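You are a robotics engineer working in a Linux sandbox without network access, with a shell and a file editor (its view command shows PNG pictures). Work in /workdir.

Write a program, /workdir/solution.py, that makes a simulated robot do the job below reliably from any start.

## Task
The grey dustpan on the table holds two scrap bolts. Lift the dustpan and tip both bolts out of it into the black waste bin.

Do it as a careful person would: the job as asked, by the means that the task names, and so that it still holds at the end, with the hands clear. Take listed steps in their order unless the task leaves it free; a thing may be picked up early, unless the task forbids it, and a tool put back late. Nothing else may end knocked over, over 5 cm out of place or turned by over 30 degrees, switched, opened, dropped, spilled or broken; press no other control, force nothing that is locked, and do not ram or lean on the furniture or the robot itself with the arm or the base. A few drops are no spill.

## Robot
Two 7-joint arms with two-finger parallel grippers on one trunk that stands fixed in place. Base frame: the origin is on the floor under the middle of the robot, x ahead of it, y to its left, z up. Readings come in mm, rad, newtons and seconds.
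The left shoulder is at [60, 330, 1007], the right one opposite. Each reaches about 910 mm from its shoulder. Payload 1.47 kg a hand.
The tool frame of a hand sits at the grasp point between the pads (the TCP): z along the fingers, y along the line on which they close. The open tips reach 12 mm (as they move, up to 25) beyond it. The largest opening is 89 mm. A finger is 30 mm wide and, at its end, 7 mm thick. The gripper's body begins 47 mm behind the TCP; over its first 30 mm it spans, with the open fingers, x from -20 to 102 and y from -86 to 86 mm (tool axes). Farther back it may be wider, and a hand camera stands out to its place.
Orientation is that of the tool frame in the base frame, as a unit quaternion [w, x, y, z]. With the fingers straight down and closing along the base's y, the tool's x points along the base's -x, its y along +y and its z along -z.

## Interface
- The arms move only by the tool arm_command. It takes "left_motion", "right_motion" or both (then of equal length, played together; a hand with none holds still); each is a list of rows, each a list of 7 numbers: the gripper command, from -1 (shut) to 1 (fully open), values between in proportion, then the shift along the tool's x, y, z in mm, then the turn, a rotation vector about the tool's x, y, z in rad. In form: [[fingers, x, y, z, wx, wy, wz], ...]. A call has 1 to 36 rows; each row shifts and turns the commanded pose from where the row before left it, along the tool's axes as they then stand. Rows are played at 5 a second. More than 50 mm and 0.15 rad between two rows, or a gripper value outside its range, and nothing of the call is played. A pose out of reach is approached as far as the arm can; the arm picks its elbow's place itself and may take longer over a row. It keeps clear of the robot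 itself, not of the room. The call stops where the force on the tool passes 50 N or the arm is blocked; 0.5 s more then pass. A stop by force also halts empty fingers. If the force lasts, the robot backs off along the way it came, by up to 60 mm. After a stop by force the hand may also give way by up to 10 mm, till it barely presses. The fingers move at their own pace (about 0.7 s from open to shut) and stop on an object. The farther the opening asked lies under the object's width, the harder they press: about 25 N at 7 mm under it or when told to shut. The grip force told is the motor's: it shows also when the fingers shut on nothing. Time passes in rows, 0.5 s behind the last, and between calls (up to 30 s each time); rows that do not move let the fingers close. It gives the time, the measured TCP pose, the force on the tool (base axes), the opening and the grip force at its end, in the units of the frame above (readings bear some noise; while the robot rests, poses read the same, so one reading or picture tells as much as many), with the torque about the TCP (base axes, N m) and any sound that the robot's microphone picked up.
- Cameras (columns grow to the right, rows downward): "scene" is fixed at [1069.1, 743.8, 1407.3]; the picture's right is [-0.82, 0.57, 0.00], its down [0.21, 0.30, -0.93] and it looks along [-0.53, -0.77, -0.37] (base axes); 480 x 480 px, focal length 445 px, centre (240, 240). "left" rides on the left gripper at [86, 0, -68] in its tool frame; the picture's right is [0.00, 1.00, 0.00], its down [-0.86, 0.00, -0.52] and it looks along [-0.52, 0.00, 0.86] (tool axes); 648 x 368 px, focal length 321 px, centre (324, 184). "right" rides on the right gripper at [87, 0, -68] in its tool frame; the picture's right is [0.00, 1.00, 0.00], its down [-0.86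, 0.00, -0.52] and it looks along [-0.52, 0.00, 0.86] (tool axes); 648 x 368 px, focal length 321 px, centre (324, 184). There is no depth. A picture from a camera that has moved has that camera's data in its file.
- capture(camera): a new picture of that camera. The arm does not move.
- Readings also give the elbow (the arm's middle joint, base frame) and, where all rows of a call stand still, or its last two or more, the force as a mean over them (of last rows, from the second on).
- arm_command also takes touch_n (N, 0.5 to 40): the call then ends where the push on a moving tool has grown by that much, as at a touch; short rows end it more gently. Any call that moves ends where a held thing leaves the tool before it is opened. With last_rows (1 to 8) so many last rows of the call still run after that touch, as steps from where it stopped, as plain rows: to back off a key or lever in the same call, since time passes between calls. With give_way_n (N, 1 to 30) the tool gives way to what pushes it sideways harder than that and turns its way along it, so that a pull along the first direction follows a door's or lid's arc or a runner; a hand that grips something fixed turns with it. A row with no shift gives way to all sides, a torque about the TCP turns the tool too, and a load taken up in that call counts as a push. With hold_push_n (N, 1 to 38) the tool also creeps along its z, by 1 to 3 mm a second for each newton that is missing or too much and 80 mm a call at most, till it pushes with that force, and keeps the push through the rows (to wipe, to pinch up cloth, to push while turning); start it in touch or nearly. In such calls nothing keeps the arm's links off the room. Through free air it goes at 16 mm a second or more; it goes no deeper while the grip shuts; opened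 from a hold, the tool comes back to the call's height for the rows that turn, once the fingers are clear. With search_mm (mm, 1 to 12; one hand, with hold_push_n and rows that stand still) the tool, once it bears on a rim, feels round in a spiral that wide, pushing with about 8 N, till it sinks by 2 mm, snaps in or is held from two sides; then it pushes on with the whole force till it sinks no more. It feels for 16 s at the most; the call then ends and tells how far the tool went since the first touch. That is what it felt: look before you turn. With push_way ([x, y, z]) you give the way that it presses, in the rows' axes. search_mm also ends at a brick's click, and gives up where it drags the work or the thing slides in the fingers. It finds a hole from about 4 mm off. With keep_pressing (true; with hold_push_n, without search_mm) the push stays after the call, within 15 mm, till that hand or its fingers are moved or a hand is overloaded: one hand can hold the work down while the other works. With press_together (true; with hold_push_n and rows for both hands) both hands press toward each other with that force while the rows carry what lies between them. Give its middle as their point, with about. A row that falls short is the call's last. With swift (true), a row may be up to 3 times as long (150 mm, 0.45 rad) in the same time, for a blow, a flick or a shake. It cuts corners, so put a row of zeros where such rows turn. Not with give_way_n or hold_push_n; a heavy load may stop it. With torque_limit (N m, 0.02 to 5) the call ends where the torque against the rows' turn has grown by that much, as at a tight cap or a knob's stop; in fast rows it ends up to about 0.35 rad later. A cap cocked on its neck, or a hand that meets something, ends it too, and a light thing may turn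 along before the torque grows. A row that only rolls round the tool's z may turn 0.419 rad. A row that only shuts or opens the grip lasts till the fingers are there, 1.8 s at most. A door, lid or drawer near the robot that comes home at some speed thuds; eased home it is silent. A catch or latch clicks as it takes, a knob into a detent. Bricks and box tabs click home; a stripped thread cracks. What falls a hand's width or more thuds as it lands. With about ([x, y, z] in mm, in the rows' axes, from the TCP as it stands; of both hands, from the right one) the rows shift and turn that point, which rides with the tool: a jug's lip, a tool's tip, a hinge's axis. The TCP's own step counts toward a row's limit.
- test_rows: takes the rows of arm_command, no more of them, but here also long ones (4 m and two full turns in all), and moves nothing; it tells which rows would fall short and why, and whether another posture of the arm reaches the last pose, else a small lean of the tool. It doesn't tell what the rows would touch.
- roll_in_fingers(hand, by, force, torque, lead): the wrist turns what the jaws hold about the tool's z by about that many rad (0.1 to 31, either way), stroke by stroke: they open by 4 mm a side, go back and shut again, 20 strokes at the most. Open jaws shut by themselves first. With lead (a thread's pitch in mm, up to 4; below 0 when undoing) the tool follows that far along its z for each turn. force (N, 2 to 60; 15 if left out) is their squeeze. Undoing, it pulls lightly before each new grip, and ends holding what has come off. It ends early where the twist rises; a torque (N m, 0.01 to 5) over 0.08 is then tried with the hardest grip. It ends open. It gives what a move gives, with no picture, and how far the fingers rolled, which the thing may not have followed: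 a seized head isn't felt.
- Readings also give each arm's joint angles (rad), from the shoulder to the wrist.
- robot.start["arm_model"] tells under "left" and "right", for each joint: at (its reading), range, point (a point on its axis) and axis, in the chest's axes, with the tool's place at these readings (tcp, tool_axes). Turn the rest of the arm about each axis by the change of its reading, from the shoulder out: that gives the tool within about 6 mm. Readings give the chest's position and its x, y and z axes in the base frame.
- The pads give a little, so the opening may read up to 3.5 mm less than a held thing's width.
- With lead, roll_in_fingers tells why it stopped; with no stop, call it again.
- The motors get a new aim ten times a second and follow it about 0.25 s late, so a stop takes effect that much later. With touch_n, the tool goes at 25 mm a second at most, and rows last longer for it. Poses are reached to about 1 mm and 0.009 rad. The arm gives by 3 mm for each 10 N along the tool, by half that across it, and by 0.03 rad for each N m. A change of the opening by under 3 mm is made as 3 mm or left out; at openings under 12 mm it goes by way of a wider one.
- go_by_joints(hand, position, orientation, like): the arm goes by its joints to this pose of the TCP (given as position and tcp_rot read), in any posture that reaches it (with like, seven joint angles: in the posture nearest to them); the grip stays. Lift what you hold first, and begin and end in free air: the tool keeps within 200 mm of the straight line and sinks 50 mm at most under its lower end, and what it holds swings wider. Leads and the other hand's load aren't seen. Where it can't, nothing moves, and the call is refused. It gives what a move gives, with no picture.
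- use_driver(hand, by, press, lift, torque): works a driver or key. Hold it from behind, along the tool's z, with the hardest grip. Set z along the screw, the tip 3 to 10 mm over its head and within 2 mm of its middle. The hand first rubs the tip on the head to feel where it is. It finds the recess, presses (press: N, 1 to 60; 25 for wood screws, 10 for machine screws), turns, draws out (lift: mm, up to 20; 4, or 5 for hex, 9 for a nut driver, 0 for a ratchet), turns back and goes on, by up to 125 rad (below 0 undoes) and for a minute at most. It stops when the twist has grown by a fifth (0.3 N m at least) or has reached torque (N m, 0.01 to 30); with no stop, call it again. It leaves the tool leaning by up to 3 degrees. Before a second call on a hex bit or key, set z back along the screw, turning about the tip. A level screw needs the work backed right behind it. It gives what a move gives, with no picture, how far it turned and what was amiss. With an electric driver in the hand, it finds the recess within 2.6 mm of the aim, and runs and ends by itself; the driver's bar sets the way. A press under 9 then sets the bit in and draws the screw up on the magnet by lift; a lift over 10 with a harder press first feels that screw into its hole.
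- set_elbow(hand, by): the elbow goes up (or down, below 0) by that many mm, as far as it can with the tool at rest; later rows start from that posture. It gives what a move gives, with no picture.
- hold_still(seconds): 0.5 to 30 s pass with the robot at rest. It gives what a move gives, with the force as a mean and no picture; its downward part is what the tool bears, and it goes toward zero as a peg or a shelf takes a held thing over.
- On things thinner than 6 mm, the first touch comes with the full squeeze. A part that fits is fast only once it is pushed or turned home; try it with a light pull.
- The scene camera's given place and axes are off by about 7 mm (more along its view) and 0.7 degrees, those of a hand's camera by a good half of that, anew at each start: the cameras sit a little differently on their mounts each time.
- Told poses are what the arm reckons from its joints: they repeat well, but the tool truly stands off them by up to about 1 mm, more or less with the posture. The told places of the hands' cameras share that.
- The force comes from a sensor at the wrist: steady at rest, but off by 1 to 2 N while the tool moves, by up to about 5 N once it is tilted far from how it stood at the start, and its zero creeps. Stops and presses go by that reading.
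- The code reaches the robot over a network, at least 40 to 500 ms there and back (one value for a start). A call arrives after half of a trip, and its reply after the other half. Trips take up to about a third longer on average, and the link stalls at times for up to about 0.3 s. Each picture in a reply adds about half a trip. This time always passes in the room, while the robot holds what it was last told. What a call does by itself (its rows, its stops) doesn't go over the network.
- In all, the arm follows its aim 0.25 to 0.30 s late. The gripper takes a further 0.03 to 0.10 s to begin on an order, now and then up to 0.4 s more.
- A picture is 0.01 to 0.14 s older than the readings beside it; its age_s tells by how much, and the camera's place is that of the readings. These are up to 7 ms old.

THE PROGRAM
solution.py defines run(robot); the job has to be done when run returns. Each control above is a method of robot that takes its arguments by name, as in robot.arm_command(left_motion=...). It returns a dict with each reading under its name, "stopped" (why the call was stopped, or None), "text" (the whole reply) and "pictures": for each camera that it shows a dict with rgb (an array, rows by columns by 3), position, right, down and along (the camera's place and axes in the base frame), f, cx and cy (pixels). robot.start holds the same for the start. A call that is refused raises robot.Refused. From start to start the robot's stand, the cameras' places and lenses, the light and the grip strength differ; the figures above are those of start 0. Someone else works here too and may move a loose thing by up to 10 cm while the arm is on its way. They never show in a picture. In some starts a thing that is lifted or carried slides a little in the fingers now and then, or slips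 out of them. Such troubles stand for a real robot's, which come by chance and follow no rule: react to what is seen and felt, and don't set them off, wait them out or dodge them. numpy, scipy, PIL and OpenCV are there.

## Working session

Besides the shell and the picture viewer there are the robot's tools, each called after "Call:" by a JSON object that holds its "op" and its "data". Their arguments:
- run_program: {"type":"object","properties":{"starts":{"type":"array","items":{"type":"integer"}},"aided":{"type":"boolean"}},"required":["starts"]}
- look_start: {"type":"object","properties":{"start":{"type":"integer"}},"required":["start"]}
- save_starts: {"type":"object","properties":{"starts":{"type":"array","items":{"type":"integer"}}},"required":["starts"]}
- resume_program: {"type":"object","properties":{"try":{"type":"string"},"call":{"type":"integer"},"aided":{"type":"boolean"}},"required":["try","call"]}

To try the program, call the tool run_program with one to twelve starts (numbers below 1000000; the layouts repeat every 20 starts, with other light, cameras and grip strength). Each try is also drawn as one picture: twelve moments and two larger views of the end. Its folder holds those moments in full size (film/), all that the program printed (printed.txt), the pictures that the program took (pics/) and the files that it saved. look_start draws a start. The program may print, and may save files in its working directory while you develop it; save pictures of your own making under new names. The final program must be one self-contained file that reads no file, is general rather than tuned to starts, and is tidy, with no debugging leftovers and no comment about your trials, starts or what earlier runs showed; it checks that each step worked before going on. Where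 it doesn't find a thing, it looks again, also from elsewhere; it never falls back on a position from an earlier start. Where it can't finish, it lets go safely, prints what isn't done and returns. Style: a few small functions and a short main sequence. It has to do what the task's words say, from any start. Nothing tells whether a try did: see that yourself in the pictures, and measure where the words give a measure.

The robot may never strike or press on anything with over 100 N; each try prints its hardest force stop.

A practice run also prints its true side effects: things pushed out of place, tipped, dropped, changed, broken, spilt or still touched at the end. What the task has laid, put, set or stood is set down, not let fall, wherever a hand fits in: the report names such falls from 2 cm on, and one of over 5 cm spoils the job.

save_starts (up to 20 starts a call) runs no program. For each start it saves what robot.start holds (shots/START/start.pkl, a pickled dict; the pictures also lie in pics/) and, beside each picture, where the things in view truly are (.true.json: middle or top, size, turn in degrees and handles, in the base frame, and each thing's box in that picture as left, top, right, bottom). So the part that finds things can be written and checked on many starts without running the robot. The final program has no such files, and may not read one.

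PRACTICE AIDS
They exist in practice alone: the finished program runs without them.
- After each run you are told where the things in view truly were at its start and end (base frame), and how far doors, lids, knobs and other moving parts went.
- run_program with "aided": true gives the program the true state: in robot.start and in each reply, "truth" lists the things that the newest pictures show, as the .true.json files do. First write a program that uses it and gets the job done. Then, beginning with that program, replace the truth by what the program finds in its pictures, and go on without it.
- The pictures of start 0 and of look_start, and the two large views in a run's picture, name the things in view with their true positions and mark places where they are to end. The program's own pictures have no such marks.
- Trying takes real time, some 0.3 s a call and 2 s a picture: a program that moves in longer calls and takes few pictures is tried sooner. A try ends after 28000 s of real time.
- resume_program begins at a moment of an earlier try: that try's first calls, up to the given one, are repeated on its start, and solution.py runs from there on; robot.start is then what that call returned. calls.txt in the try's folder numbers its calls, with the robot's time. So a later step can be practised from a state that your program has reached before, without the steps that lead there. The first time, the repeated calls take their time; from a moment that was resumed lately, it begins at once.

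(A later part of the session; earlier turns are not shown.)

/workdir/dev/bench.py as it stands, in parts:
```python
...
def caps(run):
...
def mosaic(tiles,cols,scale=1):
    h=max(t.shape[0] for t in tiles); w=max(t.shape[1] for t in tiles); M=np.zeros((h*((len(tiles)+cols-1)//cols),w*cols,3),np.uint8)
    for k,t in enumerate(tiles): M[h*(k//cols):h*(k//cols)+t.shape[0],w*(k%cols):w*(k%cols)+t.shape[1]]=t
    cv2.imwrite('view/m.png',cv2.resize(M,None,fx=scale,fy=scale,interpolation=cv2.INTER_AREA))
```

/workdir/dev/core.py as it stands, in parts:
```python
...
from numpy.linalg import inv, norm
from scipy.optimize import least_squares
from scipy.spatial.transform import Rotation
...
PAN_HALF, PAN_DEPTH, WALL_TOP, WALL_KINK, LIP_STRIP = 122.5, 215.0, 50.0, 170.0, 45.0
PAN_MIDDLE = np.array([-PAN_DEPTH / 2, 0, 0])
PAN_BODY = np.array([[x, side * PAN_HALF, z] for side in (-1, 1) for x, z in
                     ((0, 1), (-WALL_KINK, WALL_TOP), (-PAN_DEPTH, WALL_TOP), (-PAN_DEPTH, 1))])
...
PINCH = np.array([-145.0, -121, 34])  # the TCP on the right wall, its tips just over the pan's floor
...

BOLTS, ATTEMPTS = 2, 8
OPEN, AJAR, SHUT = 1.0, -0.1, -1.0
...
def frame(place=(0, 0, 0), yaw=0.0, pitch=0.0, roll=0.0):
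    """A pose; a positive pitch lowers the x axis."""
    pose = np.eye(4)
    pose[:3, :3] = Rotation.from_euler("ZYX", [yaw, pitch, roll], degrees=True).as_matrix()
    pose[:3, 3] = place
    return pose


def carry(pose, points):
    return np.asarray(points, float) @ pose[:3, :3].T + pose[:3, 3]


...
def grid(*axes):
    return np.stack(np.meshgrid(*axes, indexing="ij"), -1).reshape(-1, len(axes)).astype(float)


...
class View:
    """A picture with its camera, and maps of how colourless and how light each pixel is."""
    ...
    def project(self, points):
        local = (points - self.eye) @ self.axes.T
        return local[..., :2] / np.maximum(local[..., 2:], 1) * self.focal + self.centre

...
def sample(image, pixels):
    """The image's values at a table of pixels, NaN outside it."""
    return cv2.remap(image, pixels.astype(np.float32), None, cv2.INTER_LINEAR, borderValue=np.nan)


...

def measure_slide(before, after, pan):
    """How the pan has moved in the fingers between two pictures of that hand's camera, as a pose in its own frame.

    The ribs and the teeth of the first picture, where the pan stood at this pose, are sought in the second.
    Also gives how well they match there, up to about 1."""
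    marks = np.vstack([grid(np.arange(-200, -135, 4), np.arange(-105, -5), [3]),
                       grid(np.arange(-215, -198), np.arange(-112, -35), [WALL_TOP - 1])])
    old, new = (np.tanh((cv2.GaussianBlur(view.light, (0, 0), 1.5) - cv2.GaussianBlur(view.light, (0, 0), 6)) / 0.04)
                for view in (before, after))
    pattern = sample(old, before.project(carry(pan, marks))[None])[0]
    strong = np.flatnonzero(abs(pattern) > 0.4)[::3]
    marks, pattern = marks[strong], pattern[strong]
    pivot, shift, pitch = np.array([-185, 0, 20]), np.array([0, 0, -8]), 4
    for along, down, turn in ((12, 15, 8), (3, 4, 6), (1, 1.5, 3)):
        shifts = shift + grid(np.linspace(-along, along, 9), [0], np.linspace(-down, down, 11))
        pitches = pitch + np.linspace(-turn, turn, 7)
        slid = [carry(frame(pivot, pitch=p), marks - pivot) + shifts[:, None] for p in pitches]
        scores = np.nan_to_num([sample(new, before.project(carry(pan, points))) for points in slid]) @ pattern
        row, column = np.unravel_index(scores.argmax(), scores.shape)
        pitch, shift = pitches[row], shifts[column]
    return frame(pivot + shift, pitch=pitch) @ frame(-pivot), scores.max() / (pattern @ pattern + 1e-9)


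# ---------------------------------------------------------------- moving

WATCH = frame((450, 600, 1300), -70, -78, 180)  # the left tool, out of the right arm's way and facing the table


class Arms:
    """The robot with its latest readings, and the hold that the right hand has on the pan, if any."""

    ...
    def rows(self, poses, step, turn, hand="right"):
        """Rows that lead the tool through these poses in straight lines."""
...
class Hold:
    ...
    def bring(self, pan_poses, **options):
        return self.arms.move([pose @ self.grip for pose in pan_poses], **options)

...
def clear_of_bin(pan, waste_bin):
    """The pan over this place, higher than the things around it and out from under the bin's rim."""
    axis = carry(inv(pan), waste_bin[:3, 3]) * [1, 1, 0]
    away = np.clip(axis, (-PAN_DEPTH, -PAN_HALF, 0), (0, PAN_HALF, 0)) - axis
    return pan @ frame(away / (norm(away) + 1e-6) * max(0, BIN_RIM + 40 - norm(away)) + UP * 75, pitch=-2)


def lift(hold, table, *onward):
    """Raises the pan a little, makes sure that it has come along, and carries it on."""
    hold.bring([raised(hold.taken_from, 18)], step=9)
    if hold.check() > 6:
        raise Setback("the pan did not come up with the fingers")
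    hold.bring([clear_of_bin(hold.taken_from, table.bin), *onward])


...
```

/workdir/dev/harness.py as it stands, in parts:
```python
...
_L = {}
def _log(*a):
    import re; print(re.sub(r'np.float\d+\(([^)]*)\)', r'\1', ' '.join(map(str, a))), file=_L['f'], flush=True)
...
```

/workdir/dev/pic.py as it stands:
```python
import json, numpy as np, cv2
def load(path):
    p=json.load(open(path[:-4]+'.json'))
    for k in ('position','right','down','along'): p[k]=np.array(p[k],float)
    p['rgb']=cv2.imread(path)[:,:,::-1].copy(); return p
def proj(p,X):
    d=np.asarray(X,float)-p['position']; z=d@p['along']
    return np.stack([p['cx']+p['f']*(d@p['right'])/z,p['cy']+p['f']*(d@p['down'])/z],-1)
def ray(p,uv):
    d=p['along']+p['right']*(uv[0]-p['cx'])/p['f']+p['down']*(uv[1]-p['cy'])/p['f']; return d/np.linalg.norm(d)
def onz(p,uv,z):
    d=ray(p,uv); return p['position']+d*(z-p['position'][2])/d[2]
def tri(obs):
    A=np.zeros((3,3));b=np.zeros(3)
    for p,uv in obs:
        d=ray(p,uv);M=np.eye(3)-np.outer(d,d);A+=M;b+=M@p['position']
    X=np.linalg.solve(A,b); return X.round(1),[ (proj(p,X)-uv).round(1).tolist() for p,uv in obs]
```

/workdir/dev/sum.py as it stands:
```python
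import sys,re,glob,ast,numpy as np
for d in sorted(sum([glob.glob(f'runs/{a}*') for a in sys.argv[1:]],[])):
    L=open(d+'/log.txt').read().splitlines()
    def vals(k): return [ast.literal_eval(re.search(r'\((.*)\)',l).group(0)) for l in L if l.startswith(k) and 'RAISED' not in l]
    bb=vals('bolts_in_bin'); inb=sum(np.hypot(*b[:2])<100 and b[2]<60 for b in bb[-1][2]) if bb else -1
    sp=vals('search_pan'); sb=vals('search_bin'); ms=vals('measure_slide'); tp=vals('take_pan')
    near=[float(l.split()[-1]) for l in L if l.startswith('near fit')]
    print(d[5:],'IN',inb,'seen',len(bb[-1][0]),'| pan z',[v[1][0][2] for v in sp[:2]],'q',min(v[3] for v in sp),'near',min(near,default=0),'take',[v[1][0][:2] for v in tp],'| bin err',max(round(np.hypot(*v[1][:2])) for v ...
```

```bash
cd /workdir; python dev/sum.py 017 | cut -c1-250; cat > dev/t16.py <<'E'
import glob,re,ast,numpy as np
for d in sorted(glob.glob('runs/01[0-9]*')+glob.glob('runs/02*')):
    try: L=open(d+'/log.txt').read().splitlines()
    except: continue
    prev=None
    for i,l in enumerate(L):
        m=re.match(r'\s+mv ([\d.]+) (\d+) (\[.*?\]) w ([\d.]+) Fz \S+ pan (\[.*?\]) (\S+) (\S+) bin (\[.*?\]) (\[.*\])',l)
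        if not m: continue
        now=dict(t=m[1],tcp=ast.literal_eval(m[3]),w=float(m[4]),pan=np.array(ast.literal_eval(m[5])),yaw=m[6],bin=np.array(ast.literal_eval(m[8])))
        if prev and prev['w']>30 and now['w']>30 and (np.linalg.norm(now['pan']-prev['pan'])>15 or np.linalg.norm(now['bin']-prev['bin'])>15):
            print(d[5:],prev['t'],now['t'],prev['tcp'],now['tcp'],'pan',now['pan']-prev['pan'],prev['yaw'],now['yaw'],'bin',now['bin']-prev['bin'])
        prev=now
E
python dev/t16.py; sed -n '/^plan_pour/,$p' runs/017_start158/log.txt | cut -c1-220
```

```text
017_start150 IN 2 seen 2 | pan z [-3, -1] q 0.83 near 0.76 take [[-2, -1], [-1, 0]] | bin err 14 q 0.82 | sunk [2, 1, 2, 1, 0, 0, 0] m 0.81  []
017_start151 IN 2 seen 2 | pan z [-2, 1] q 0.91 near 0.95 take [[0, 1], [0, 0]] | bin err 9 q 0.92 | sunk [2, 1, 3, 20, 20] m 0.73  ['lift RAISED the pan slipped out of the fingers']
017_start152 IN 2 seen 2 | pan z [4, 4] q 0.94 near 0.85 take [[0, 0]] | bin err 11 q 0.93 | sunk [2, 10, 20, 17] m 0.75  []
017_start153 IN 2 seen 2 | pan z [-9, -4] q 0.93 near 0.79 take [[-3, 0]] | bin err 11 q 0.85 | sunk [0, 4, 17, 16] m 0.7  []
017_start154 IN 2 seen 2 | pan z [3, 5] q 0.84 near 0.84 take [[0, 0], [0, 1]] | bin err 11 q 0.87 | sunk [2, 5, 6, 5, 2, 7, 6] m 0.84  []
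017_start155 IN 2 seen 2 | pan z [-7, -1] q 0.85 near 0.76 take [[-4, 1]] | bin err 5 q 0.87 | sunk [2, 4, 6, 6] m 0.78  []
017_start156 IN 2 seen 2 | pan z [3, 4] q 0.96 near 0.92 take [[1, -1], [1, 1]] | bin err 6 q 0.77 | sunk [1, 2, 10, 12, 2, 5, 4] m 0.76  []
017_start157 IN 2 seen 2 | pan z [-4, 0] q 0.92 near 0.7 take [[-4, -2]] | bin err 7 q 0.91 | sunk [4, 9, 19, 19] m 0.71  []
017_start158 IN 2 seen 2 | pan z [1, 5] q 0.94 near 0.88 take [[1, 0]] | bin err 12 q 0.94 | sunk [1, 9] m 0.59  ['put_down RAISED the pan slipped out of the fingers']
017_start159 IN 2 seen 2 | pan z [0, 2] q 0.9 near 0.83 take [[-1, 0], [-1, 1]] | bin err 16 q 0.92 | sunk [20, 19, 2, 5, 12, 12] m 0.69  ['lift RAISED the pan did not come up with the fingers']
017_start160 IN 2 seen 2 | pan z [-7, -3] q 0.94 near 0.8 take [[-5, 1]] | bin err 16 q 0.88 | sunk [1, 0, 8, 8] m 0.73  []
017_start161 IN 2 seen 2 | pan z [-5, -2] q 0.89 near 0.88 take [[-3, 0]] | bin err 19 q 0.85 | sunk [1, 0, 2, 2] m 0.8  []
014_start124 78.4 80.6 [568, 234, 890] [603, 3, 1132] pan [-36.  53.   0.] -89.0 -90.0 bin [0 0]
015_start135 89.0 91.2 [521, 233, 884] [562, 124, 1128] pan [-45. -67.   0.] -89.0 -89.0 bin [0 0]
016_start138 72.8 75.0 [571, 232, 882] [608, 125, 1127] pan [-45.  53.   0.] -90.0 -89.0 bin [0 0]
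016_start139 87.4 89.6 [568, 195, 891] [601, 81, 1129] pan [-33.  51.   0.] -89.0 -90.0 bin [0 0]
016_start141 139.8 142.7 [570, 237, 888] [606, 124, 1128] pan [-42.  81.   0.] -90.0 -90.0 bin [0 0]
016_start144 75.1 77.3 [567, 239, 891] [604, 124, 1130] pan [ -6. -88.   0.] -90.0 -90.0 bin [0 0]
016_start149 83.4 85.4 [502, 231, 886] [543, 116, 1128] pan [ 8. 50.  0.] -90.0 -90.0 bin [0 0]
017_start150 48.6 50.6 [570, 233, 884] [608, 124, 1130] pan [-23. -83.   0.] -90.0 -93.0 bin [0 0]
017_start154 52.4 55.3 [567, 180, 888] [602, 80, 1131] pan [-11.  42.   0.] -90.0 -90.0 bin [0 0]
017_start156 47.2 49.0 [563, 234, 813] [562, 233, 892] pan [-41.  78.   0.] -90.0 -91.0 bin [0 0]
plan_pour ([722, -163, 1084], -84.9) 0.00s
   mv 34.7 2 [570, 230, 822] w 3.2 Fz -2.6 pan [691.0, 257.0, 819.0] -90.0 1 bin [755, -186] [[721, 219, 799], [660, 219, 800]]   
measure_slide ('pinch', [-0.8, 0.0, -0.9], 'pitch', -0.0, 'match', 0.95) 0.07s
   mv 38.0 8 [574, 104, 1105] w 3.2 Fz -3.0 pan [693.0, 142.0, 1094.0] -85.0 1 bin [755, -186] [[727, 107, 1074], [666, 101, 1075]]   
measure_slide ('pinch', [-2.9, -0.0, -9.3], 'pitch', 5.0, 'match', 0.59) 0.07s
search_bin ('err', [12, 3, 0], 'q', 0.94, 'span', 135) 0.06s
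   mv 43.9 15 [607, -222, 1218] w 3.2 Fz -2.4 pan [727.0, -201.0, 1243.0] 97.0 94 bin [755, -187] [[753, -235, 782], [689, -207, 781]] thud, thud  
   mv 48.8 19 [569, 228, 863] w 0.0 Fz 0.0 pan [687.0, 257.0, 802.0] -89.0 0 bin [755, -187] [[753, -235, 782], [689, -207, 781]]  stopped in row 19 (right hand): the held thing left the tool; the commanded 
put_down RAISED the pan slipped out of the fingers
   mv 50.6 3 [568, 229, 863] w 40.0 Fz -0.1 pan [687.0, 257.0, 802.0] -89.0 0 bin [755, -187] [[753, -235, 782], [689, -207, 781]]   
   mv 52.1 2 [569, 229, 943] w 40.0 Fz 0.5 pan [687.0, 257.0, 802.0] -89.0 0 bin [755, -187] [[753, -235, 782], [689, -207, 781]]   
   mv 54.4 7 [608, 128, 1135] w 88.3 Fz 0.4 pan [687.0, 257.0, 802.0] -89.0 0 bin [755, -187] [[753, -235, 782], [689, -207, 781]]   
search_pan ('err', ([-4, 2, 6], 0.2), 'q', 0.94) 0.64s
bolts_in_pan ([], 'true', [[326.0, 55.0, 6.0], [297.0, -9.0, 5.0]]) 0.19s
   mv 58.8 8 [652, -206, 1132] w 88.3 Fz 0.6 pan [687.0, 257.0, 802.0] -89.0 0 bin [755, -187] [[753, -235, 782], [689, -207, 781]]   
search_bin ('err', [3, 1, 0], 'q', 0.96, 'span', 450) 0.09s
bolts_in_bin ([[-7.0, -49.0], [-65.0, -26.0]], 'true', [[-5.0, -49.0, 12.0], [-69.0, -21.0, 11.0]]) 0.25s
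   mv 61.7 3 [652, -206, 1250] w 88.3 Fz 0.2 pan [687.0, 257.0, 802.0] -89.0 0 bin [755, -187] [[753, -235, 782], [689, -207, 781]]   
```

```bash
cd /workdir; sed -n 18,30p runs/017_start158/calls.txt | cut -c1-260; cat > dev/split.py <<'E'

# ======== split the carrying moves and log the pan's place in the tool (dev only)
def _in_tool(r, tag):
    p = [t for t in r.get('truth', []) if t['name'] == 'dustpan']
    if p:
        T = frame(r['right_position']); T[:3, :3] = Rotation.from_quat(np.roll(r['right_tcp_rot'], -1)).as_matrix()
        c = carry(frame(PINCH, 180, -45, 180) @ inv(T), p[0]['centre'])
        _log('INTOOL', tag, r['t'], round(r['right_position'][2]), (c - [-171.5, 0, 32]).round().tolist(), r['right_grip_width'], r['right_gripper_force'])
def _split(s, kw):
    st = _L['stack']; rows = kw.get('right_motion')
    if rows is None or 'touch_n' in kw or st[-1:] not in (['lift'], ['pour'], ['put_down']) or len(rows) < 6: return kw
    cuts = {'lift': [4], 'pour': [3, 9], 'put_down': [7, 12, 16]}[st[-1]]
    _in_tool(_L['r'], st[-1] + '0'); a = 0
    for b in cuts:
        if b >= len(rows): break
        r = s.robot.arm_command(right_motion=rows[a:b]); a = b; _in_tool(r, f'{st[-1]}{b}')
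        if r['stopped']: return dict(kw, right_motion=[[-1.0, 0, 0, 0, 0, 0, 0]] * 4)
    return dict(kw, right_motion=rows[a:])
INJECT = _split
_pd = put_down
def put_down(hold, table):
    _pd(hold, table)
E
cat dev/core.py dev/harness.py dev/split.py > solution.py
```

```text
18 32.6 s capture
19 33.2 s test_rows
20 34.7 s arm_command
21 35.0 s capture
22 38.0 s arm_command
23 38.4 s capture
24 39.0 s capture
25 39.5 s capture
26 43.9 s arm_command
27 48.8 s arm_command
28 50.6 s arm_command
29 52.1 s arm_command
30 54.4 s arm_command
```

Call:
{"op": "run_program", "data": {"starts": [151,152,153,157,158,159,101,139,156,160], "aided": true}}

```text
start 151: the program ran to its end; ended at 92 s after 70 calls; force stops 0; side effects: none; picture: runs/018_start151/film.png
truly, at the start (base frame, mm): dustpan middle [690.0, 208.0, 802.0], turned -90.0 degrees; waste bin middle [755.0, -236.0, 906.0], turned -90.0 degrees; bolt middle [720.0, 170.0, 782.0], turned -90.0 degrees; bolt middle [660.0, 170.0, 782.0], turned -90.0 degrees
truly, at the end (base frame, mm): dustpan middle [682.0, 217.0, 802.0], turned -88.0 degrees; waste bin middle [754.0, -236.0, 906.0], turned -90.0 degrees; bolt middle [733.0, -183.0, 780.0], turned 43.0 degrees; bolt middle [708.0, -244.0, 782.0], turned 110.0 degrees
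Setback: the pan slipped out of the fingers
Done: the bolts are in the bin, the dustpan is back.

start 152: the program ran to its end; ended at 61 s after 45 calls; force stops 0; side effects: none; picture: runs/018_start152/film.png
truly, at the start (base frame, mm): dustpan middle [640.0, 258.0, 802.0], turned -90.0 degrees; waste bin middle [705.0, -186.0, 906.0], turned -90.0 degrees; bolt middle [670.0, 220.0, 782.0], turned -90.0 degrees; bolt middle [610.0, 220.0, 782.0], turned -90.0 degrees
truly, at the end (base frame, mm): dustpan middle [641.0, 257.0, 802.0], turned -90.0 degrees; waste bin middle [701.0, -188.0, 906.0], turned -91.0 degrees; bolt middle [732.0, -209.0, 783.0], turned -159.0 degrees; bolt middle [687.0, -200.0, 783.0], turned 95.0 degrees
Done: the bolts are in the bin, the dustpan is back.

start 153: the program ran to its end; ended at 75 s after 45 calls; force stops 0; side effects: none; picture: runs/018_start153/film.png
truly, at the start (base frame, mm): dustpan middle [690.0, 258.0, 802.0], turned -90.0 degrees; waste bin middle [755.0, -186.0, 906.0], turned -90.0 degrees; bolt middle [720.0, 220.0, 782.0], turned -90.0 degrees; bolt middle [660.0, 220.0, 782.0], turned -90.0 degrees
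truly, at the end (base frame, mm): dustpan middle [688.0, 257.0, 802.0], turned -90.0 degrees; waste bin middle [755.0, -187.0, 906.0], turned -90.0 degrees; bolt middle [741.0, -209.0, 780.0], turned 176.0 degrees; bolt middle [758.0, -139.0, 783.0], turned -85.0 degrees
Done: the bolts are in the bin, the dustpan is back.

start 157: the program ran to its end; ended at 70 s after 45 calls; force stops 0; side effects: none; picture: runs/018_start157/film.png
truly, at the start (base frame, mm): dustpan middle [690.0, 208.0, 802.0], turned -90.0 degrees; waste bin middle [755.0, -236.0, 906.0], turned -90.0 degrees; bolt middle [720.0, 170.0, 782.0], turned -90.0 degrees; bolt middle [660.0, 170.0, 782.0], turned -90.0 degrees
truly, at the end (base frame, mm): dustpan middle [692.0, 209.0, 802.0], turned -89.0 degrees; waste bin middle [756.0, -236.0, 906.0], turned -90.0 degrees; bolt middle [775.0, -234.0, 780.0], turned 4.0 degrees; bolt middle [807.0, -202.0, 803.0], turned 53.0 degrees
Done: the bolts are in the bin, the dustpan is back.

start 158: the program ran to its end; ended at 77 s after 45 calls; force stops 0; side effects: none; picture: runs/018_start158/film.png
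truly, at the start (base frame, mm): dustpan middle [690.0, 258.0, 802.0], turned -90.0 degrees; waste bin middle [755.0, -186.0, 906.0], turned -90.0 degrees; bolt middle [720.0, 220.0, 782.0], turned -90.0 degrees; bolt middle [660.0, 220.0, 782.0], turned -90.0 degrees
truly, at the end (base frame, mm): dustpan middle [690.0, 257.0, 802.0], turned -90.0 degrees; waste bin middle [754.0, -186.0, 906.0], turned -90.0 degrees; bolt middle [822.0, -198.0, 783.0], turned 69.0 degrees; bolt middle [789.0, -166.0, 780.0], turned -114.0 degrees
Done: the bolts are in the bin, the dustpan is back.

start 159: the program ran to its end; ended at 89 s after 70 calls; force stops 0; side effects: none; picture: runs/018_start159/film.png
truly, at the start (base frame, mm): dustpan middle [690.0, 208.0, 802.0], turned -90.0 degrees; waste bin middle [755.0, -236.0, 906.0], turned -90.0 degrees; bolt middle [720.0, 170.0, 782.0], turned -90.0 degrees; bolt middle [660.0, 170.0, 782.0], turned -90.0 degrees
truly, at the end (base frame, mm): dustpan middle [687.0, 206.0, 802.0], turned -90.0 degrees; waste bin middle [755.0, -237.0, 906.0], turned -90.0 degrees; bolt middle [811.0, -213.0, 783.0], turned -6.0 degrees; bolt middle [762.0, -281.0, 782.0], turned -87.0 degrees
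Done: the bolts are in the bin, the dustpan is back.

start 101: the program ran to its end; ended at 104 s after 70 calls; force stops 0; side effects: none; picture: runs/018_start101/film.png
truly, at the start (base frame, mm): dustpan middle [690.0, 258.0, 802.0], turned -90.0 degrees; waste bin middle [755.0, -186.0, 906.0], turned -90.0 degrees; bolt middle [720.0, 220.0, 782.0], turned -90.0 degrees; bolt middle [660.0, 220.0, 782.0], turned -90.0 degrees
truly, at the end (base frame, mm): dustpan middle [686.0, 258.0, 802.0], turned -89.0 degrees; waste bin middle [756.0, -186.0, 906.0], turned -90.0 degrees; bolt middle [793.0, -178.0, 781.0], turned -132.0 degrees; bolt middle [828.0, -217.0, 780.0], turned -104.0 degrees
Done: the bolts are in the bin, the dustpan is back.

start 139: the program ran to its end; ended at 71 s after 45 calls; force stops 0; side effects: none; picture: runs/018_start139/film.png
truly, at the start (base frame, mm): dustpan middle [690.0, 208.0, 802.0], turned -90.0 degrees; waste bin middle [755.0, -236.0, 906.0], turned -90.0 degrees; bolt middle [720.0, 170.0, 782.0], turned -90.0 degrees; bolt middle [660.0, 170.0, 782.0], turned -90.0 degrees
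truly, at the end (base frame, mm): dustpan middle [689.0, 207.0, 802.0], turned -90.0 degrees; waste bin middle [755.0, -236.0, 906.0], turned -90.0 degrees; bolt middle [812.0, -271.0, 783.0], turned -175.0 degrees; bolt middle [693.0, -269.0, 780.0], turned 98.0 degrees
Done: the bolts are in the bin, the dustpan is back.

start 156: the program ran to its end; ended at 189 s after 141 calls; force stops 0; side effects: none; picture: runs/018_start156/film.png
truly, at the start (base frame, mm): dustpan middle [690.0, 258.0, 802.0], turned -90.0 degrees; waste bin middle [755.0, -186.0, 906.0], turned -90.0 degrees; bolt middle [720.0, 220.0, 782.0], turned -90.0 degrees; bolt middle [660.0, 220.0, 782.0], turned -90.0 degrees
truly, at the end (base frame, mm): dustpan middle [685.0, 258.0, 802.0], turned -90.0 degrees; waste bin middle [743.0, -184.0, 906.0], turned -94.0 degrees; bolt middle [775.0, -257.0, 783.0], turned -154.0 degrees; bolt middle [760.0, -220.0, 782.0], turned 46.0 degrees
Setback: the pan slipped out of the fingers
Setback: the pan slipped out of the fingers
Setback: the pan has slid too far in the fingers
Done: the bolts are in the bin, the dustpan is back.

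start 160: the program ran to its end; ended at 88 s after 70 calls; force stops 0; side effects: none; picture: runs/018_start160/film.png
truly, at the start (base frame, mm): dustpan middle [640.0, 258.0, 802.0], turned -90.0 degrees; waste bin middle [705.0, -186.0, 906.0], turned -90.0 degrees; bolt middle [670.0, 220.0, 782.0], turned -90.0 degrees; bolt middle [610.0, 220.0, 782.0], turned -90.0 degrees
truly, at the end (base frame, mm): dustpan middle [642.0, 258.0, 802.0], turned -90.0 degrees; waste bin middle [706.0, -186.0, 906.0], turned -89.0 degrees; bolt middle [754.0, -181.0, 780.0], turned 147.0 degrees; bolt middle [713.0, -138.0, 780.0], turned -141.0 degrees
Done: the bolts are in the bin, the dustpan is back.
```

```bash
cd /workdir; for d in runs/018*; do echo "$d"; grep "^INTOOL\|^measure_slide\|RAISED" $d/log.txt | grep -v "^pour RAISED" | python -c "
import sys,re
o=[]
for l in sys.stdin:
    if l.startswith('INTOOL'):
        m=re.match(r'INTOOL (\S+) \S+ (\d+) \[(.*?)\] (\S+) (\S+)',l); v=[int(float(x)) for x in m[3].split(',')]; o.append(f'{m[1][:2]}{re.sub(r\"[a-z_]\",\"\",m[1])}:{v[0]},{v[2]}')
    elif l.startswith('meas'): o.append('M'+str(round(-float(re.search(r'\[.*, .*, (.*?)\]',l)[1]))))
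    else: o.append('!!\n  ')
print('  ',' '.join(o))
"; done; grep -h INTOOL runs/018*/log.txt | awk '{print $NF}' | sort -n | sed -n '1p;20p;50p;$p'
```

```text
runs/018_start101
   M2 li0:7,-2 li4:7,-3 M4 po0:7,-3 po3:7,-3 po9:8,-1 pu0:12,-1 pu7:11,-2 pu12:11,-4 pu16:11,-8 M11 M12 M1 M1 M1
runs/018_start139
   M1 li0:4,-1 li4:4,0 M1 po0:4,-1 po3:3,-1 po9:7,0 pu0:6,0 pu7:12,-4 pu12:11,-4 pu16:12,-4 M9 M9
runs/018_start151
   M1 li0:0,-1 li4:-1,-3 M4 po0:-1,-3 po3:-1,-4 po9:2,-2 pu0:3,-2 pu7:1,-3 pu12:0,-6 pu16:1,-6 M8 M7 M1 !!
  
runs/018_start152
   M1 li0:-2,-1 li4:-1,-6 M6 po0:-1,-6 po3:-1,-10 po9:0,-9 pu0:6,-8 pu7:8,-11 pu12:8,-12 pu16:8,-12 M15 M15
runs/018_start153
   M2 li0:4,-2 li4:4,-4 M5 po0:5,-4 po3:5,-6 po9:6,-5 pu0:7,-3 pu7:10,-8 pu12:9,-9 pu16:9,-9 M11 M11
runs/018_start156
   M1 li0:-2,-1 li4:-34,-117 !!
   M2 li0:-2,-1 li4:-37,-149 !!
   M1 li0:-3,-2 li4:-4,-1 M14 pu0:-3,-1 M2 M1 M2 li0:-3,-1 li4:-2,-2 M1 po0:-2,-1 po3:-2,-2 po9:-1,0 pu0:0,1 pu7:1,-1 pu12:0,-2 pu16:1,-3 M4 M3 M2 M2 M1
runs/018_start157
   M2 li0:3,0 li4:3,-3 M4 po0:3,-3 po3:4,-4 po9:5,-3 pu0:6,-3 pu7:5,-4 pu12:4,-3 pu16:4,-3 M3 M3
runs/018_start158
   M2 li0:0,0 li4:0,-1 M1 po0:-1,-1 po3:0,-1 po9:2,1 pu0:2,1 pu7:1,0 pu12:1,0 pu16:0,-4 M5 M6
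runs/018_start159
   M1 li0:1,-1 li4:1,-5 M4 po0:1,-3 po3:1,-4 po9:2,-3 pu0:4,-3 pu7:7,-6 pu12:6,-6 pu16:8,-7 M10 M9 M1 M1 M0
runs/018_start160
   M2 li0:1,-1 li4:2,-1 M5 po0:2,-3 po3:2,-4 po9:3,-2 pu0:4,-1 pu7:10,-9 pu12:9,-10 pu16:9,-10 M14 M13 M1 M2 M1
21.9
22.9
25.3
26.2
```

```bash
cd /workdir; grep "^   mv\|^meas\|RAISED" runs/018_start156/log.txt | cut -c1-170 | sed -n '22,62p'; cat > dev/t17.py <<'E'
from bench import *
C=caps('runs/018_start156'); T=[]
ids=[k for k,c in enumerate(C) if c['camera']=='right' and c['r']['right_grip_width']<6]
print(ids,[C[k]['stack'] for k in ids])
mosaic([load(C[k]['file'])['rgb'][:,:,::-1] for k in ids[4:8]],2)
E
python dev/t17.py
```

```text
measure_slide ('pinch', [-0.8, 0.0, -1.9], 'pitch', 1.0, 'match', 0.95) 0.06s
   mv 61.4 4 [559, 192, 955] w 0.0 Fz -0.2 pan [625.0, 247.0, 802.0] -79.0 0 bin [755, -186] [[739, 199, 782], [698, 192, 779]]   
lift RAISED the pan slipped out of the fingers
pour RAISED the pan slipped out of the fingers
   mv 63.0 3 [559, 192, 955] w 39.9 Fz -0.3 pan [625.0, 247.0, 802.0] -79.0 0 bin [755, -186] [[739, 199, 782], [698, 192, 779]]   
   mv 64.9 2 [558, 192, 1034] w 39.9 Fz 0.0 pan [625.0, 247.0, 802.0] -79.0 0 bin [755, -186] [[739, 199, 782], [698, 192, 779]]   
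   mv 66.9 7 [598, 126, 1134] w 88.8 Fz -0.2 pan [625.0, 247.0, 802.0] -79.0 0 bin [755, -186] [[739, 199, 782], [698, 192, 779]]   
   mv 70.6 8 [648, -206, 1131] w 88.8 Fz -0.1 pan [625.0, 247.0, 802.0] -79.0 0 bin [755, -186] [[739, 199, 782], [698, 192, 779]]   
   mv 75.0 15 [508, 199, 888] w 39.9 Fz 0.3 pan [625.0, 247.0, 802.0] -79.0 0 bin [755, -186] [[739, 199, 782], [698, 192, 779]]   
   mv 81.1 27 [506, 195, 801] w 39.9 Fz 0.3 pan [625.0, 247.0, 802.0] -79.0 0 bin [755, -186] [[739, 199, 782], [698, 192, 779]]  stopped in row 26 (right hand): the forc
   mv 81.9 1 [506, 195, 803] w 39.9 Fz -0.3 pan [625.0, 247.0, 802.0] -79.0 0 bin [755, -186] [[739, 199, 782], [698, 192, 779]]   
   mv 83.6 3 [506, 195, 804] w 2.6 Fz -0.4 pan [619.0, 246.0, 802.0] -79.0 0 bin [755, -186] [[734, 198, 782], [692, 191, 779]]   
   mv 85.8 3 [506, 194, 822] w 3.3 Fz -3.1 pan [620.0, 246.0, 817.0] -79.0 1 bin [755, -186] [[734, 198, 795], [693, 191, 793]]   
measure_slide ('pinch', [-0.4, 0.0, -1.1], 'pitch', 0.3, 'match', 0.97) 0.06s
   mv 90.0 4 [541, 66, 1107] w 3.3 Fz -3.3 pan [646.0, 133.0, 1102.0] -71.0 5 bin [755, -186] [[768, 101, 1088], [728, 88, 1085]]   
measure_slide ('pinch', [-4.8, -0.0, -13.7], 'pitch', 11.3, 'match', 0.75) 0.05s
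pour RAISED the pan has slid too far in the fingers
   mv 92.3 7 [562, 230, 868] w 3.3 Fz -3.3 pan [683.0, 258.0, 860.0] -89.0 11 bin [755, -186] [[787, 192, 852], [744, 193, 849]]   
measure_slide ('pinch', [-0.8, 0.0, -2.2], 'pitch', 1.0, 'match', 0.83) 0.06s
   mv 96.4 18 [565, 229, 804] w 3.3 Fz -2.1 pan [686.0, 257.0, 802.0] -90.0 0 bin [755, -186] [[790, 193, 782], [746, 194, 779]]  stopped in row 16 (right hand): the forc
measure_slide ('pinch', [0.2, -0.0, -0.9], 'pitch', 0.7, 'match', 0.85) 0.06s
   mv 98.4 3 [565, 229, 804] w 39.9 Fz -0.2 pan [686.0, 257.0, 802.0] -90.0 0 bin [755, -186] [[790, 193, 782], [746, 194, 779]]   
   mv 99.4 2 [565, 228, 883] w 39.9 Fz -0.9 pan [686.0, 257.0, 802.0] -90.0 0 bin [755, -186] [[790, 193, 782], [746, 194, 779]]   
   mv 101.5 7 [604, 121, 1130] w 88.8 Fz -0.5 pan [686.0, 257.0, 802.0] -90.0 0 bin [755, -186] [[790, 193, 782], [746, 194, 779]]   
   mv 105.2 7 [647, -205, 1130] w 88.8 Fz 0.0 pan [686.0, 257.0, 802.0] -90.0 0 bin [755, -186] [[790, 193, 782], [746, 194, 779]]   
   mv 109.4 14 [564, 230, 888] w 40.3 Fz 0.1 pan [686.0, 257.0, 802.0] -90.0 0 bin [755, -186] [[790, 193, 782], [746, 194, 779]]   
   mv 115.5 27 [560, 229, 801] w 40.3 Fz 0.4 pan [686.0, 257.0, 802.0] -90.0 0 bin [755, -186] [[790, 193, 782], [746, 194, 779]]  stopped in row 26 (right hand): the for
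   mv 116.4 1 [559, 229, 803] w 40.3 Fz -0.2 pan [686.0, 257.0, 802.0] -90.0 0 bin [755, -186] [[790, 193, 782], [746, 194, 779]]   
   mv 118.8 3 [559, 229, 804] w 3.3 Fz -0.1 pan [680.0, 256.0, 802.0] -90.0 0 bin [755, -186] [[784, 192, 782], [739, 193, 779]]   
   mv 120.9 2 [559, 228, 821] w 3.3 Fz -3.3 pan [680.0, 256.0, 817.0] -90.0 1 bin [755, -186] [[783, 191, 796], [739, 193, 793]]   
measure_slide ('pinch', [-0.6, 0.0, -2.1], 'pitch', 1.7, 'match', 0.95) 0.06s
   mv 125.7 4 [567, 104, 1109] w 3.3 Fz -3.6 pan [684.0, 145.0, 1103.0] -83.0 7 bin [755, -186] [[795, 91, 1090], [751, 87, 1087]]   
measure_slide ('pinch', [-0.5, 0.0, -1.3], 'pitch', 1.0, 'match', 0.8) 0.06s
   mv 133.0 6 [602, -215, 1219] w 3.3 Fz -2.7 pan [722.0, -202.0, 1246.0] 116.0 91 bin [743, -184] [[775, -257, 783], [760, -220, 782]] thud  
   mv 141.6 3 [563, 229, 855] w 3.3 Fz -2.6 pan [684.0, 255.0, 850.0] -90.0 1 bin [743, -184] [[775, -257, 783], [760, -220, 782]]   
measure_slide ('pinch', [1.5, 0.0, -3.9], 'pitch', 2.3, 'match', 0.96) 0.06s
   mv 145.2 15 [564, 232, 807] w 2.6 Fz -2.2 pan [685.0, 257.0, 803.0] -90.0 1 bin [743, -184] [[775, -257, 783], [760, -220, 782]]  stopped in row 13 (right hand): the f
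measure_slide ('pinch', [2.2, 0.0, -3.3], 'pitch', 3.0, 'match', 0.95) 0.06s
   mv 147.1 3 [565, 232, 807] w 39.9 Fz -0.2 pan [686.0, 257.0, 802.0] -90.0 0 bin [743, -184] [[775, -257, 783], [760, -220, 782]]   
   mv 148.2 2 [565, 232, 886] w 39.9 Fz 0.4 pan [686.0, 262.0, 802.0] -90.0 0 bin [743, -184] [[775, -257, 783], [760, -220, 782]]   
   mv 150.1 6 [602, 122, 1129] w 88.4 Fz -0.3 pan [688.0, 353.0, 802.0] -90.0 0 bin [743, -184] [[775, -257, 783], [760, -220, 782]]   
[7, 10, 16, 19, 25, 28, 29, 30, 31, 37, 40, 41, 44, 45, 53, 54, 55, 56] [['take_pan'], ['pour', 'lift'], ['take_pan'], ['pour', 'lift'], ['take_pan'], ['pour', 'lift'], ['pour'], ['let_go', 'put_down'], ['let_go', 'put_down'], ['take_pan'], ['pour', 'lift'], ['pour'], ['let_go', 'put_down'], ['let_go', 'put_down'], ['take_pan'], ['lift'], ['let_go', 'put_down'], ['let_go', 'put_down']]
```

View /workdir/view/m.png

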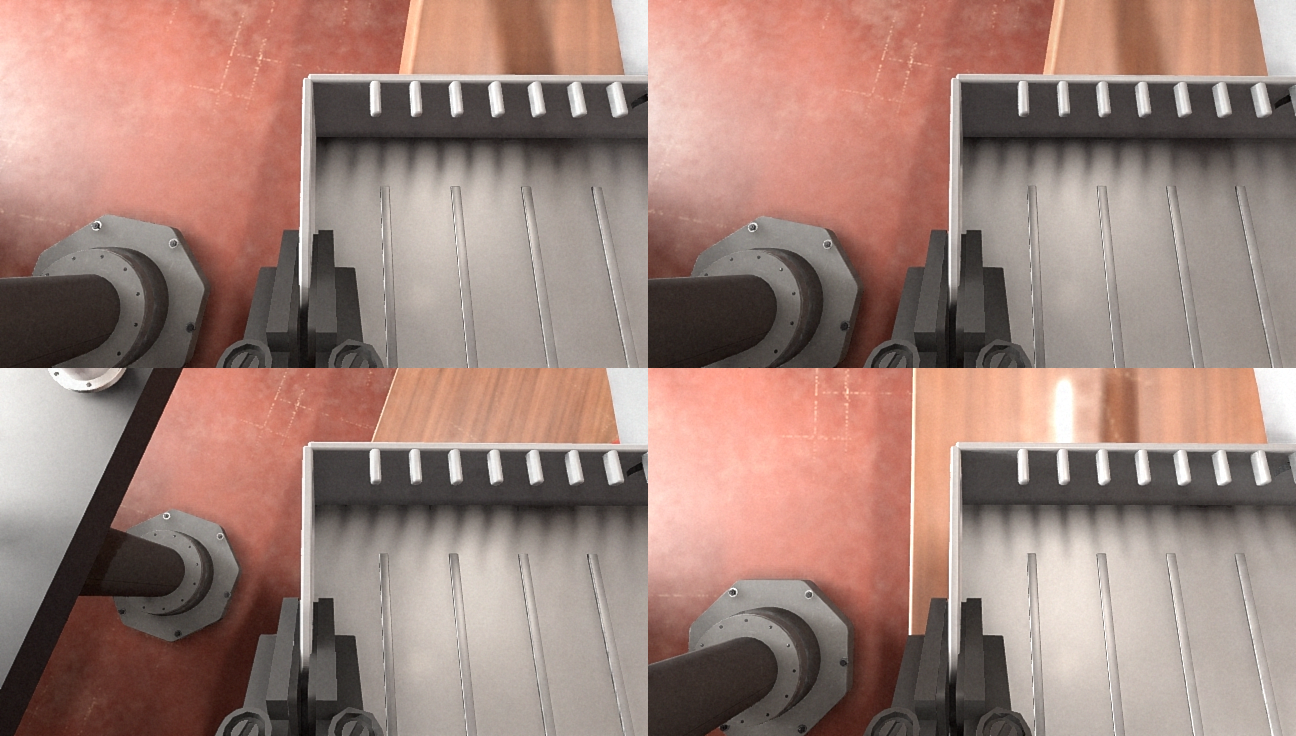

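```bash
cd /workdir; cat > dev/mkslide.py <<'E'
from bench import *
def tool(r):
    T=frame(r['right_position']); T[:3,:3]=Rotation.from_quat(np.roll(r['right_tcp_rot'],-1)).as_matrix(); return T
out=[]
for run in sorted(glob.glob('runs/01[1-9]_*')):
    try: C=caps(run)
    except AssertionError: continue
    leans=[int(l.split()[1]) for l in open(run+'/log.txt') if l.startswith('choose_grip')]
    first=None
    for c in C:
        if c['camera']!='right' or not 1<c['r']['right_grip_width']<6: continue
        p=[t for t in c['truth'] if t['name']=='dustpan']
        if not p: continue
        T=tool(c['r']); inT=carry(inv(T),p[0]['centre'])
        if c['stack'][-1]=='take_pan':
            lean=round(np.degrees(np.arccos(-T[2,2]))/5)*5; grip=frame(PINCH,180,-lean,180)
            first=(c['file'],T@inv(grip),grip,carry(grip,inT))
        elif first:
            out.append((first[0],c['file'],first[1],carry(first[2],inT)-first[3],first[3],c['stack'][-1]))
pickle.dump(out,open('dev/slides.pkl','wb')); print(len(out))
E
python dev/mkslide.py; cat > dev/t18.py <<'E'
from bench import *
from multiprocessing import Pool
D=pickle.load(open('dev/slides.pkl','rb'))
def one(k):
    a,b,pan,true,centre,st=D[k]; t=time.process_time()
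    S,m=core.measure_slide(View(load(a)),View(load(b)),pan)
    est=carry(S,centre)-centre
    return est[0]-true[0],est[2]-true[2],true[2],m,np.degrees(np.arcsin(-S[2,0])),(carry(S,PINCH)-PINCH)[2],time.process_time()-t
if __name__=='__main__':
    R=np.array(Pool(4).map(one,range(len(D)))); np.set_printoptions(suppress=True,linewidth=200)
    print('err z pct',np.percentile(R[:,1],[0,1,5,50,95,99,100]).round(1),'x',np.percentile(R[:,0],[0,5,50,95,100]).round(1),'match',np.percentile(R[:,3],[0,5,50]).round(2),'t',R[:,6].mean())
    for k in np.argsort(-abs(R[:,1]))[:12]: print(D[k][1][5:],D[k][5],R[k].round(1))
E
nproc; python dev/t18.py
```

```text
338
2
err z pct [-5.9 -3.1 -1.2  0.5  1.7  2.4  3. ] x [-4.1 -1.4  0.   1.   1.9] match [0.52 0.66 0.86] t 0.14367497120118342
015_start133/pics/026_right.png pour [ -4.1  -5.9  -1.1   0.7   9.3 -11.4   0.1]
018_start156/pics/078_right.png pour [ -3.9  -5.4  -2.6   0.7  11.3 -13.7   0.1]
016_start146/pics/027_right.png pour [-1.9 -4.  -1.7  0.7  7.3 -8.9  0.1]
011_start102/pics/027_right.png pour [ 0.1 -3.3 -2.3  0.7  7.3 -8.8  0.1]
017_start154/pics/063_right.png put_down [-1.9  3.  -8.3  0.9  3.7 -7.1  0.1]
017_start155/pics/026_right.png pour [-0.2 -2.9 -0.6  0.8  2.3 -4.4  0.1]
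018_start157/pics/041_right.png put_down [ 0.4  2.8 -5.5  0.8  1.3 -3.2  0.1]
015_start130/pics/049_right.png lift [ -0.2   2.5 -15.8   0.9   0.3 -13.4   0.2]
012_start120/pics/032_right.png put_down [  0.3   2.4 -10.9   0.7   7.3 -11.5   0.2]
018_start101/pics/028_right.png pour [-2.1 -2.3 -0.6  0.8  1.7 -3.5  0.1]
011_start104/pics/026_right.png pour [ 0.3  2.3 -2.7  0.6  0.3 -0.5  0.1]
015_start134/pics/027_right.png pour [-0.3  2.1 -4.5  0.8  1.3 -2.9  0.1]
```

```bash
cd /workdir; cp dev/core.py dev/core_v3.py; python - <<'E'
s=open('dev/core.py').read()
a=s.index("    pivot, shift, pitch = np.array([-185, 0, 20])"); b=s.index("# ---------------------------------------------------------------- moving")
s=s[:a]+'''    guesses = grid(np.arange(-12, 13, 3), np.arange(-24, 7, 3), np.arange(-3, 13, 3))
    best = min((minimize(mismatch, guess, method="Nelder-Mead", options={
        "initial_simplex": guess + 1.5 * np.eye(4, 3), "xatol": 0.2, "fatol": 0.002})
        for guess in [np.zeros(3), *sorted(guesses, key=mismatch)[:4]]), key=lambda result: result.fun)
    return slide(best.x), -best.fun


'''+s[b:]
s=s.replace('''    Also gives how well they match there, up to about 1."""
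''','''    Also gives how well they match there, up to about 1."""
    def slide(change):
        return frame(pivot + [change[0], 0, change[1]], pitch=change[2]) @ frame(-pivot)

    def mismatch(change):
        seen = sample(new, before.project(carry(pan @ slide(change), marks))[None])[0]
        return PRIOR * abs(change[2]) - np.nan_to_num(seen) @ pattern / (pattern @ pattern + 1e-9)

    pivot = np.array([-185, 0, 20])
''')
s=s.replace("import least_squares","import least_squares, minimize")
s=s.replace("BOLTS, ATTEMPTS = 2, 8","import os; PRIOR=float(os.environ.get('PRIOR',0))\nBOLTS, ATTEMPTS = 2, 8")
open('dev/core.py','w').write(s)
E
sed -i 's/Pool(4)/Pool(2)/' dev/t18.py; PRIOR=0 python dev/t18.py;  PRIOR=0.004 python dev/t18.py
```

```text
err z pct [-2.6 -1.9 -1.   0.4  1.8  2.4  2.9] x [-3.6 -1.3  0.   1.1  2.3] match [0.53 0.67 0.86] t 0.1311172887662721
018_start157/pics/041_right.png put_down [ 0.4  2.9 -5.5  0.8  1.5 -3.2  0.1]
017_start154/pics/063_right.png put_down [-1.9  2.8 -8.3  0.9  3.9 -7.4  0.1]
017_start155/pics/026_right.png pour [-0.2 -2.6 -0.6  0.8  2.  -4.1  0.1]
015_start130/pics/049_right.png lift [ -0.1   2.6 -15.8   0.9   0.3 -13.3   0.1]
012_start120/pics/032_right.png put_down [  0.4   2.5 -10.9   0.7   7.2 -11.4   0.1]
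018_start101/pics/028_right.png pour [-2.  -2.4 -0.6  0.8  2.  -3.7  0.1]
016_start144/pics/078_right.png put_down [-0.8  2.1 -2.8  0.9 -0.1 -0.6  0.1]
011_start111/pics/032_right.png put_down [-1.3  2.1 -9.8  0.7  4.  -9.1  0.1]
018_start101/pics/070_right.png put_down [ 0.2  2.  -2.8  0.9 -0.1 -0.7  0.1]
015_start134/pics/027_right.png pour [-0.2  2.  -4.5  0.8  1.6 -3.2  0.1]
018_start156/pics/049_right.png lift [ 0.1 -2.   0.6  1.   0.8 -1.8  0.1]
012_start118/pics/032_right.png put_down [-1.1  2.  -2.9  0.8  0.  -0.9  0.1]
err z pct [-2.5 -1.8 -0.8  0.5  1.8  2.5  3.2] x [-3.7 -1.2  0.1  1.1  2.2] match [0.52 0.65 0.86] t 0.13455689753846148
018_start157/pics/041_right.png put_down [ 0.6  3.2 -5.5  0.8  0.9 -2.6  0.1]
017_start154/pics/063_right.png put_down [-1.8  2.9 -8.3  0.9  3.7 -7.1  0.1]
012_start120/pics/032_right.png put_down [  0.5   2.8 -10.9   0.7   6.8 -10.9   0.1]
015_start130/pics/049_right.png lift [ -0.1   2.7 -15.8   0.9   0.3 -13.2   0.1]
017_start155/pics/026_right.png pour [-0.2 -2.5 -0.6  0.8  1.9 -3.9  0.1]
018_start101/pics/028_right.png pour [-2.  -2.3 -0.6  0.8  2.  -3.6  0.1]
011_start111/pics/032_right.png put_down [-1.2  2.2 -9.8  0.6  3.8 -8.9  0.1]
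011_start104/pics/026_right.png pour [ 0.2  2.2 -2.7  0.6  0.3 -0.6  0.1]
016_start144/pics/078_right.png put_down [-0.8  2.1 -2.8  0.9 -0.1 -0.6  0.1]
015_start134/pics/027_right.png pour [-0.2  2.1 -4.5  0.8  1.4 -3.   0.1]
011_start108/pics/026_right.png pour [ 0.1  2.1 -5.9  0.7  2.  -4.7  0.1]
011_start109/pics/025_right.png pour [ 1.1  2.  -7.   0.8  3.2 -6.5  0.1]
```

```bash
cd /workdir; python - <<'E'
s=open('dev/core.py').read()
s=s.replace("import os; PRIOR=float(os.environ.get('PRIOR',0))\n","")
a=s.index("def measure_slide"); b=s.index("# ---------------------------------------------------------------- moving")
s=s[:a]+'''def measure_slide(before, after, pan):
    """How the pan has moved in the fingers between two pictures of that hand's camera, as a pose in its own frame.

    The ribs and the teeth of the first picture, where the pan stood at this pose, are sought in the second.
    Also gives how well they match there, up to about 1."""
    def slide(change):
        forward, up, pitch = change
        return frame(PAN_HEEL + [forward, 0, up], pitch=pitch) @ frame(-PAN_HEEL)

    def mismatch(change):
        seen = sample(new, before.project(carry(pan @ slide(change), marks))[None])[0]
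        return -np.nan_to_num(seen) @ pattern / (pattern @ pattern + 1e-9)

    def refine(guess):
        options = {"initial_simplex": guess + 1.5 * np.eye(4, 3), "xatol": 0.2, "fatol": 0.002}
        return minimize(mismatch, guess, method="Nelder-Mead", options=options)

    old, new = (np.tanh((cv2.GaussianBlur(view.light, (0, 0), 1.5) - cv2.GaussianBlur(view.light, (0, 0), 6)) / 0.04)
                for view in (before, after))
    marks = np.vstack([grid(np.arange(-200, -135, 4), np.arange(-105, -5), [3]),
                       grid(np.arange(-215, -198), np.arange(-112, -35), [WALL_TOP - 1])])
    pattern = sample(old, before.project(carry(pan, marks))[None])[0]
    strong = np.flatnonzero(abs(pattern) > 0.4)[::3]
    marks, pattern = marks[strong], pattern[strong]
    guesses = sorted(grid(np.arange(-12, 13, 3), np.arange(-24, 7, 3), np.arange(-3, 13, 3)), key=mismatch)
    best = min(map(refine, [np.zeros(3), *guesses[:4]]), key=lambda result: result.fun)
    return slide(best.x), -best.fun


'''+s[b:]
def rep(a,b):
    global s
    assert s.count(a)==1,a
    s=s.replace(a,b)
rep("PAN_MIDDLE = np.array([-PAN_DEPTH / 2, 0, 0])\n","PAN_MIDDLE, PAN_HEEL = np.array([-PAN_DEPTH / 2, 0, 0]), np.array([-185.0, 0, 20])\n")
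rep('''    """Raises the pan a little, makes sure that it has come along, and carries it on."""
''','''    """Raises the pan, makes sure that it has come along, and carries it on by way of its home."""
''')
rep('''    hold.bring([clear_of_bin(hold.taken_from, table.bin), *onward])
''','''    stops = [hold.taken_from] if hold.taken_from is table.home else [hold.taken_from, table.home]
    hold.bring([*(clear_of_bin(stop, table.bin) for stop in stops), *onward])
''')
open('dev/core.py','w').write(s)
E
python dev/t18.py | head -3; awk 'length>120{print FILENAME": "FNR": "length}' dev/core.py; cat dev/core.py dev/harness.py > solution.py
```

```text
err z pct [-2.6 -1.9 -1.   0.4  1.8  2.4  2.9] x [-3.6 -1.3  0.   1.1  2.3] match [0.53 0.67 0.86] t 0.1311370273668639
018_start157/pics/041_right.png put_down [ 0.4  2.9 -5.5  0.8  1.5 -3.2  0.1]
017_start154/pics/063_right.png put_down [-1.9  2.8 -8.3  0.9  3.9 -7.4  0.1]
```

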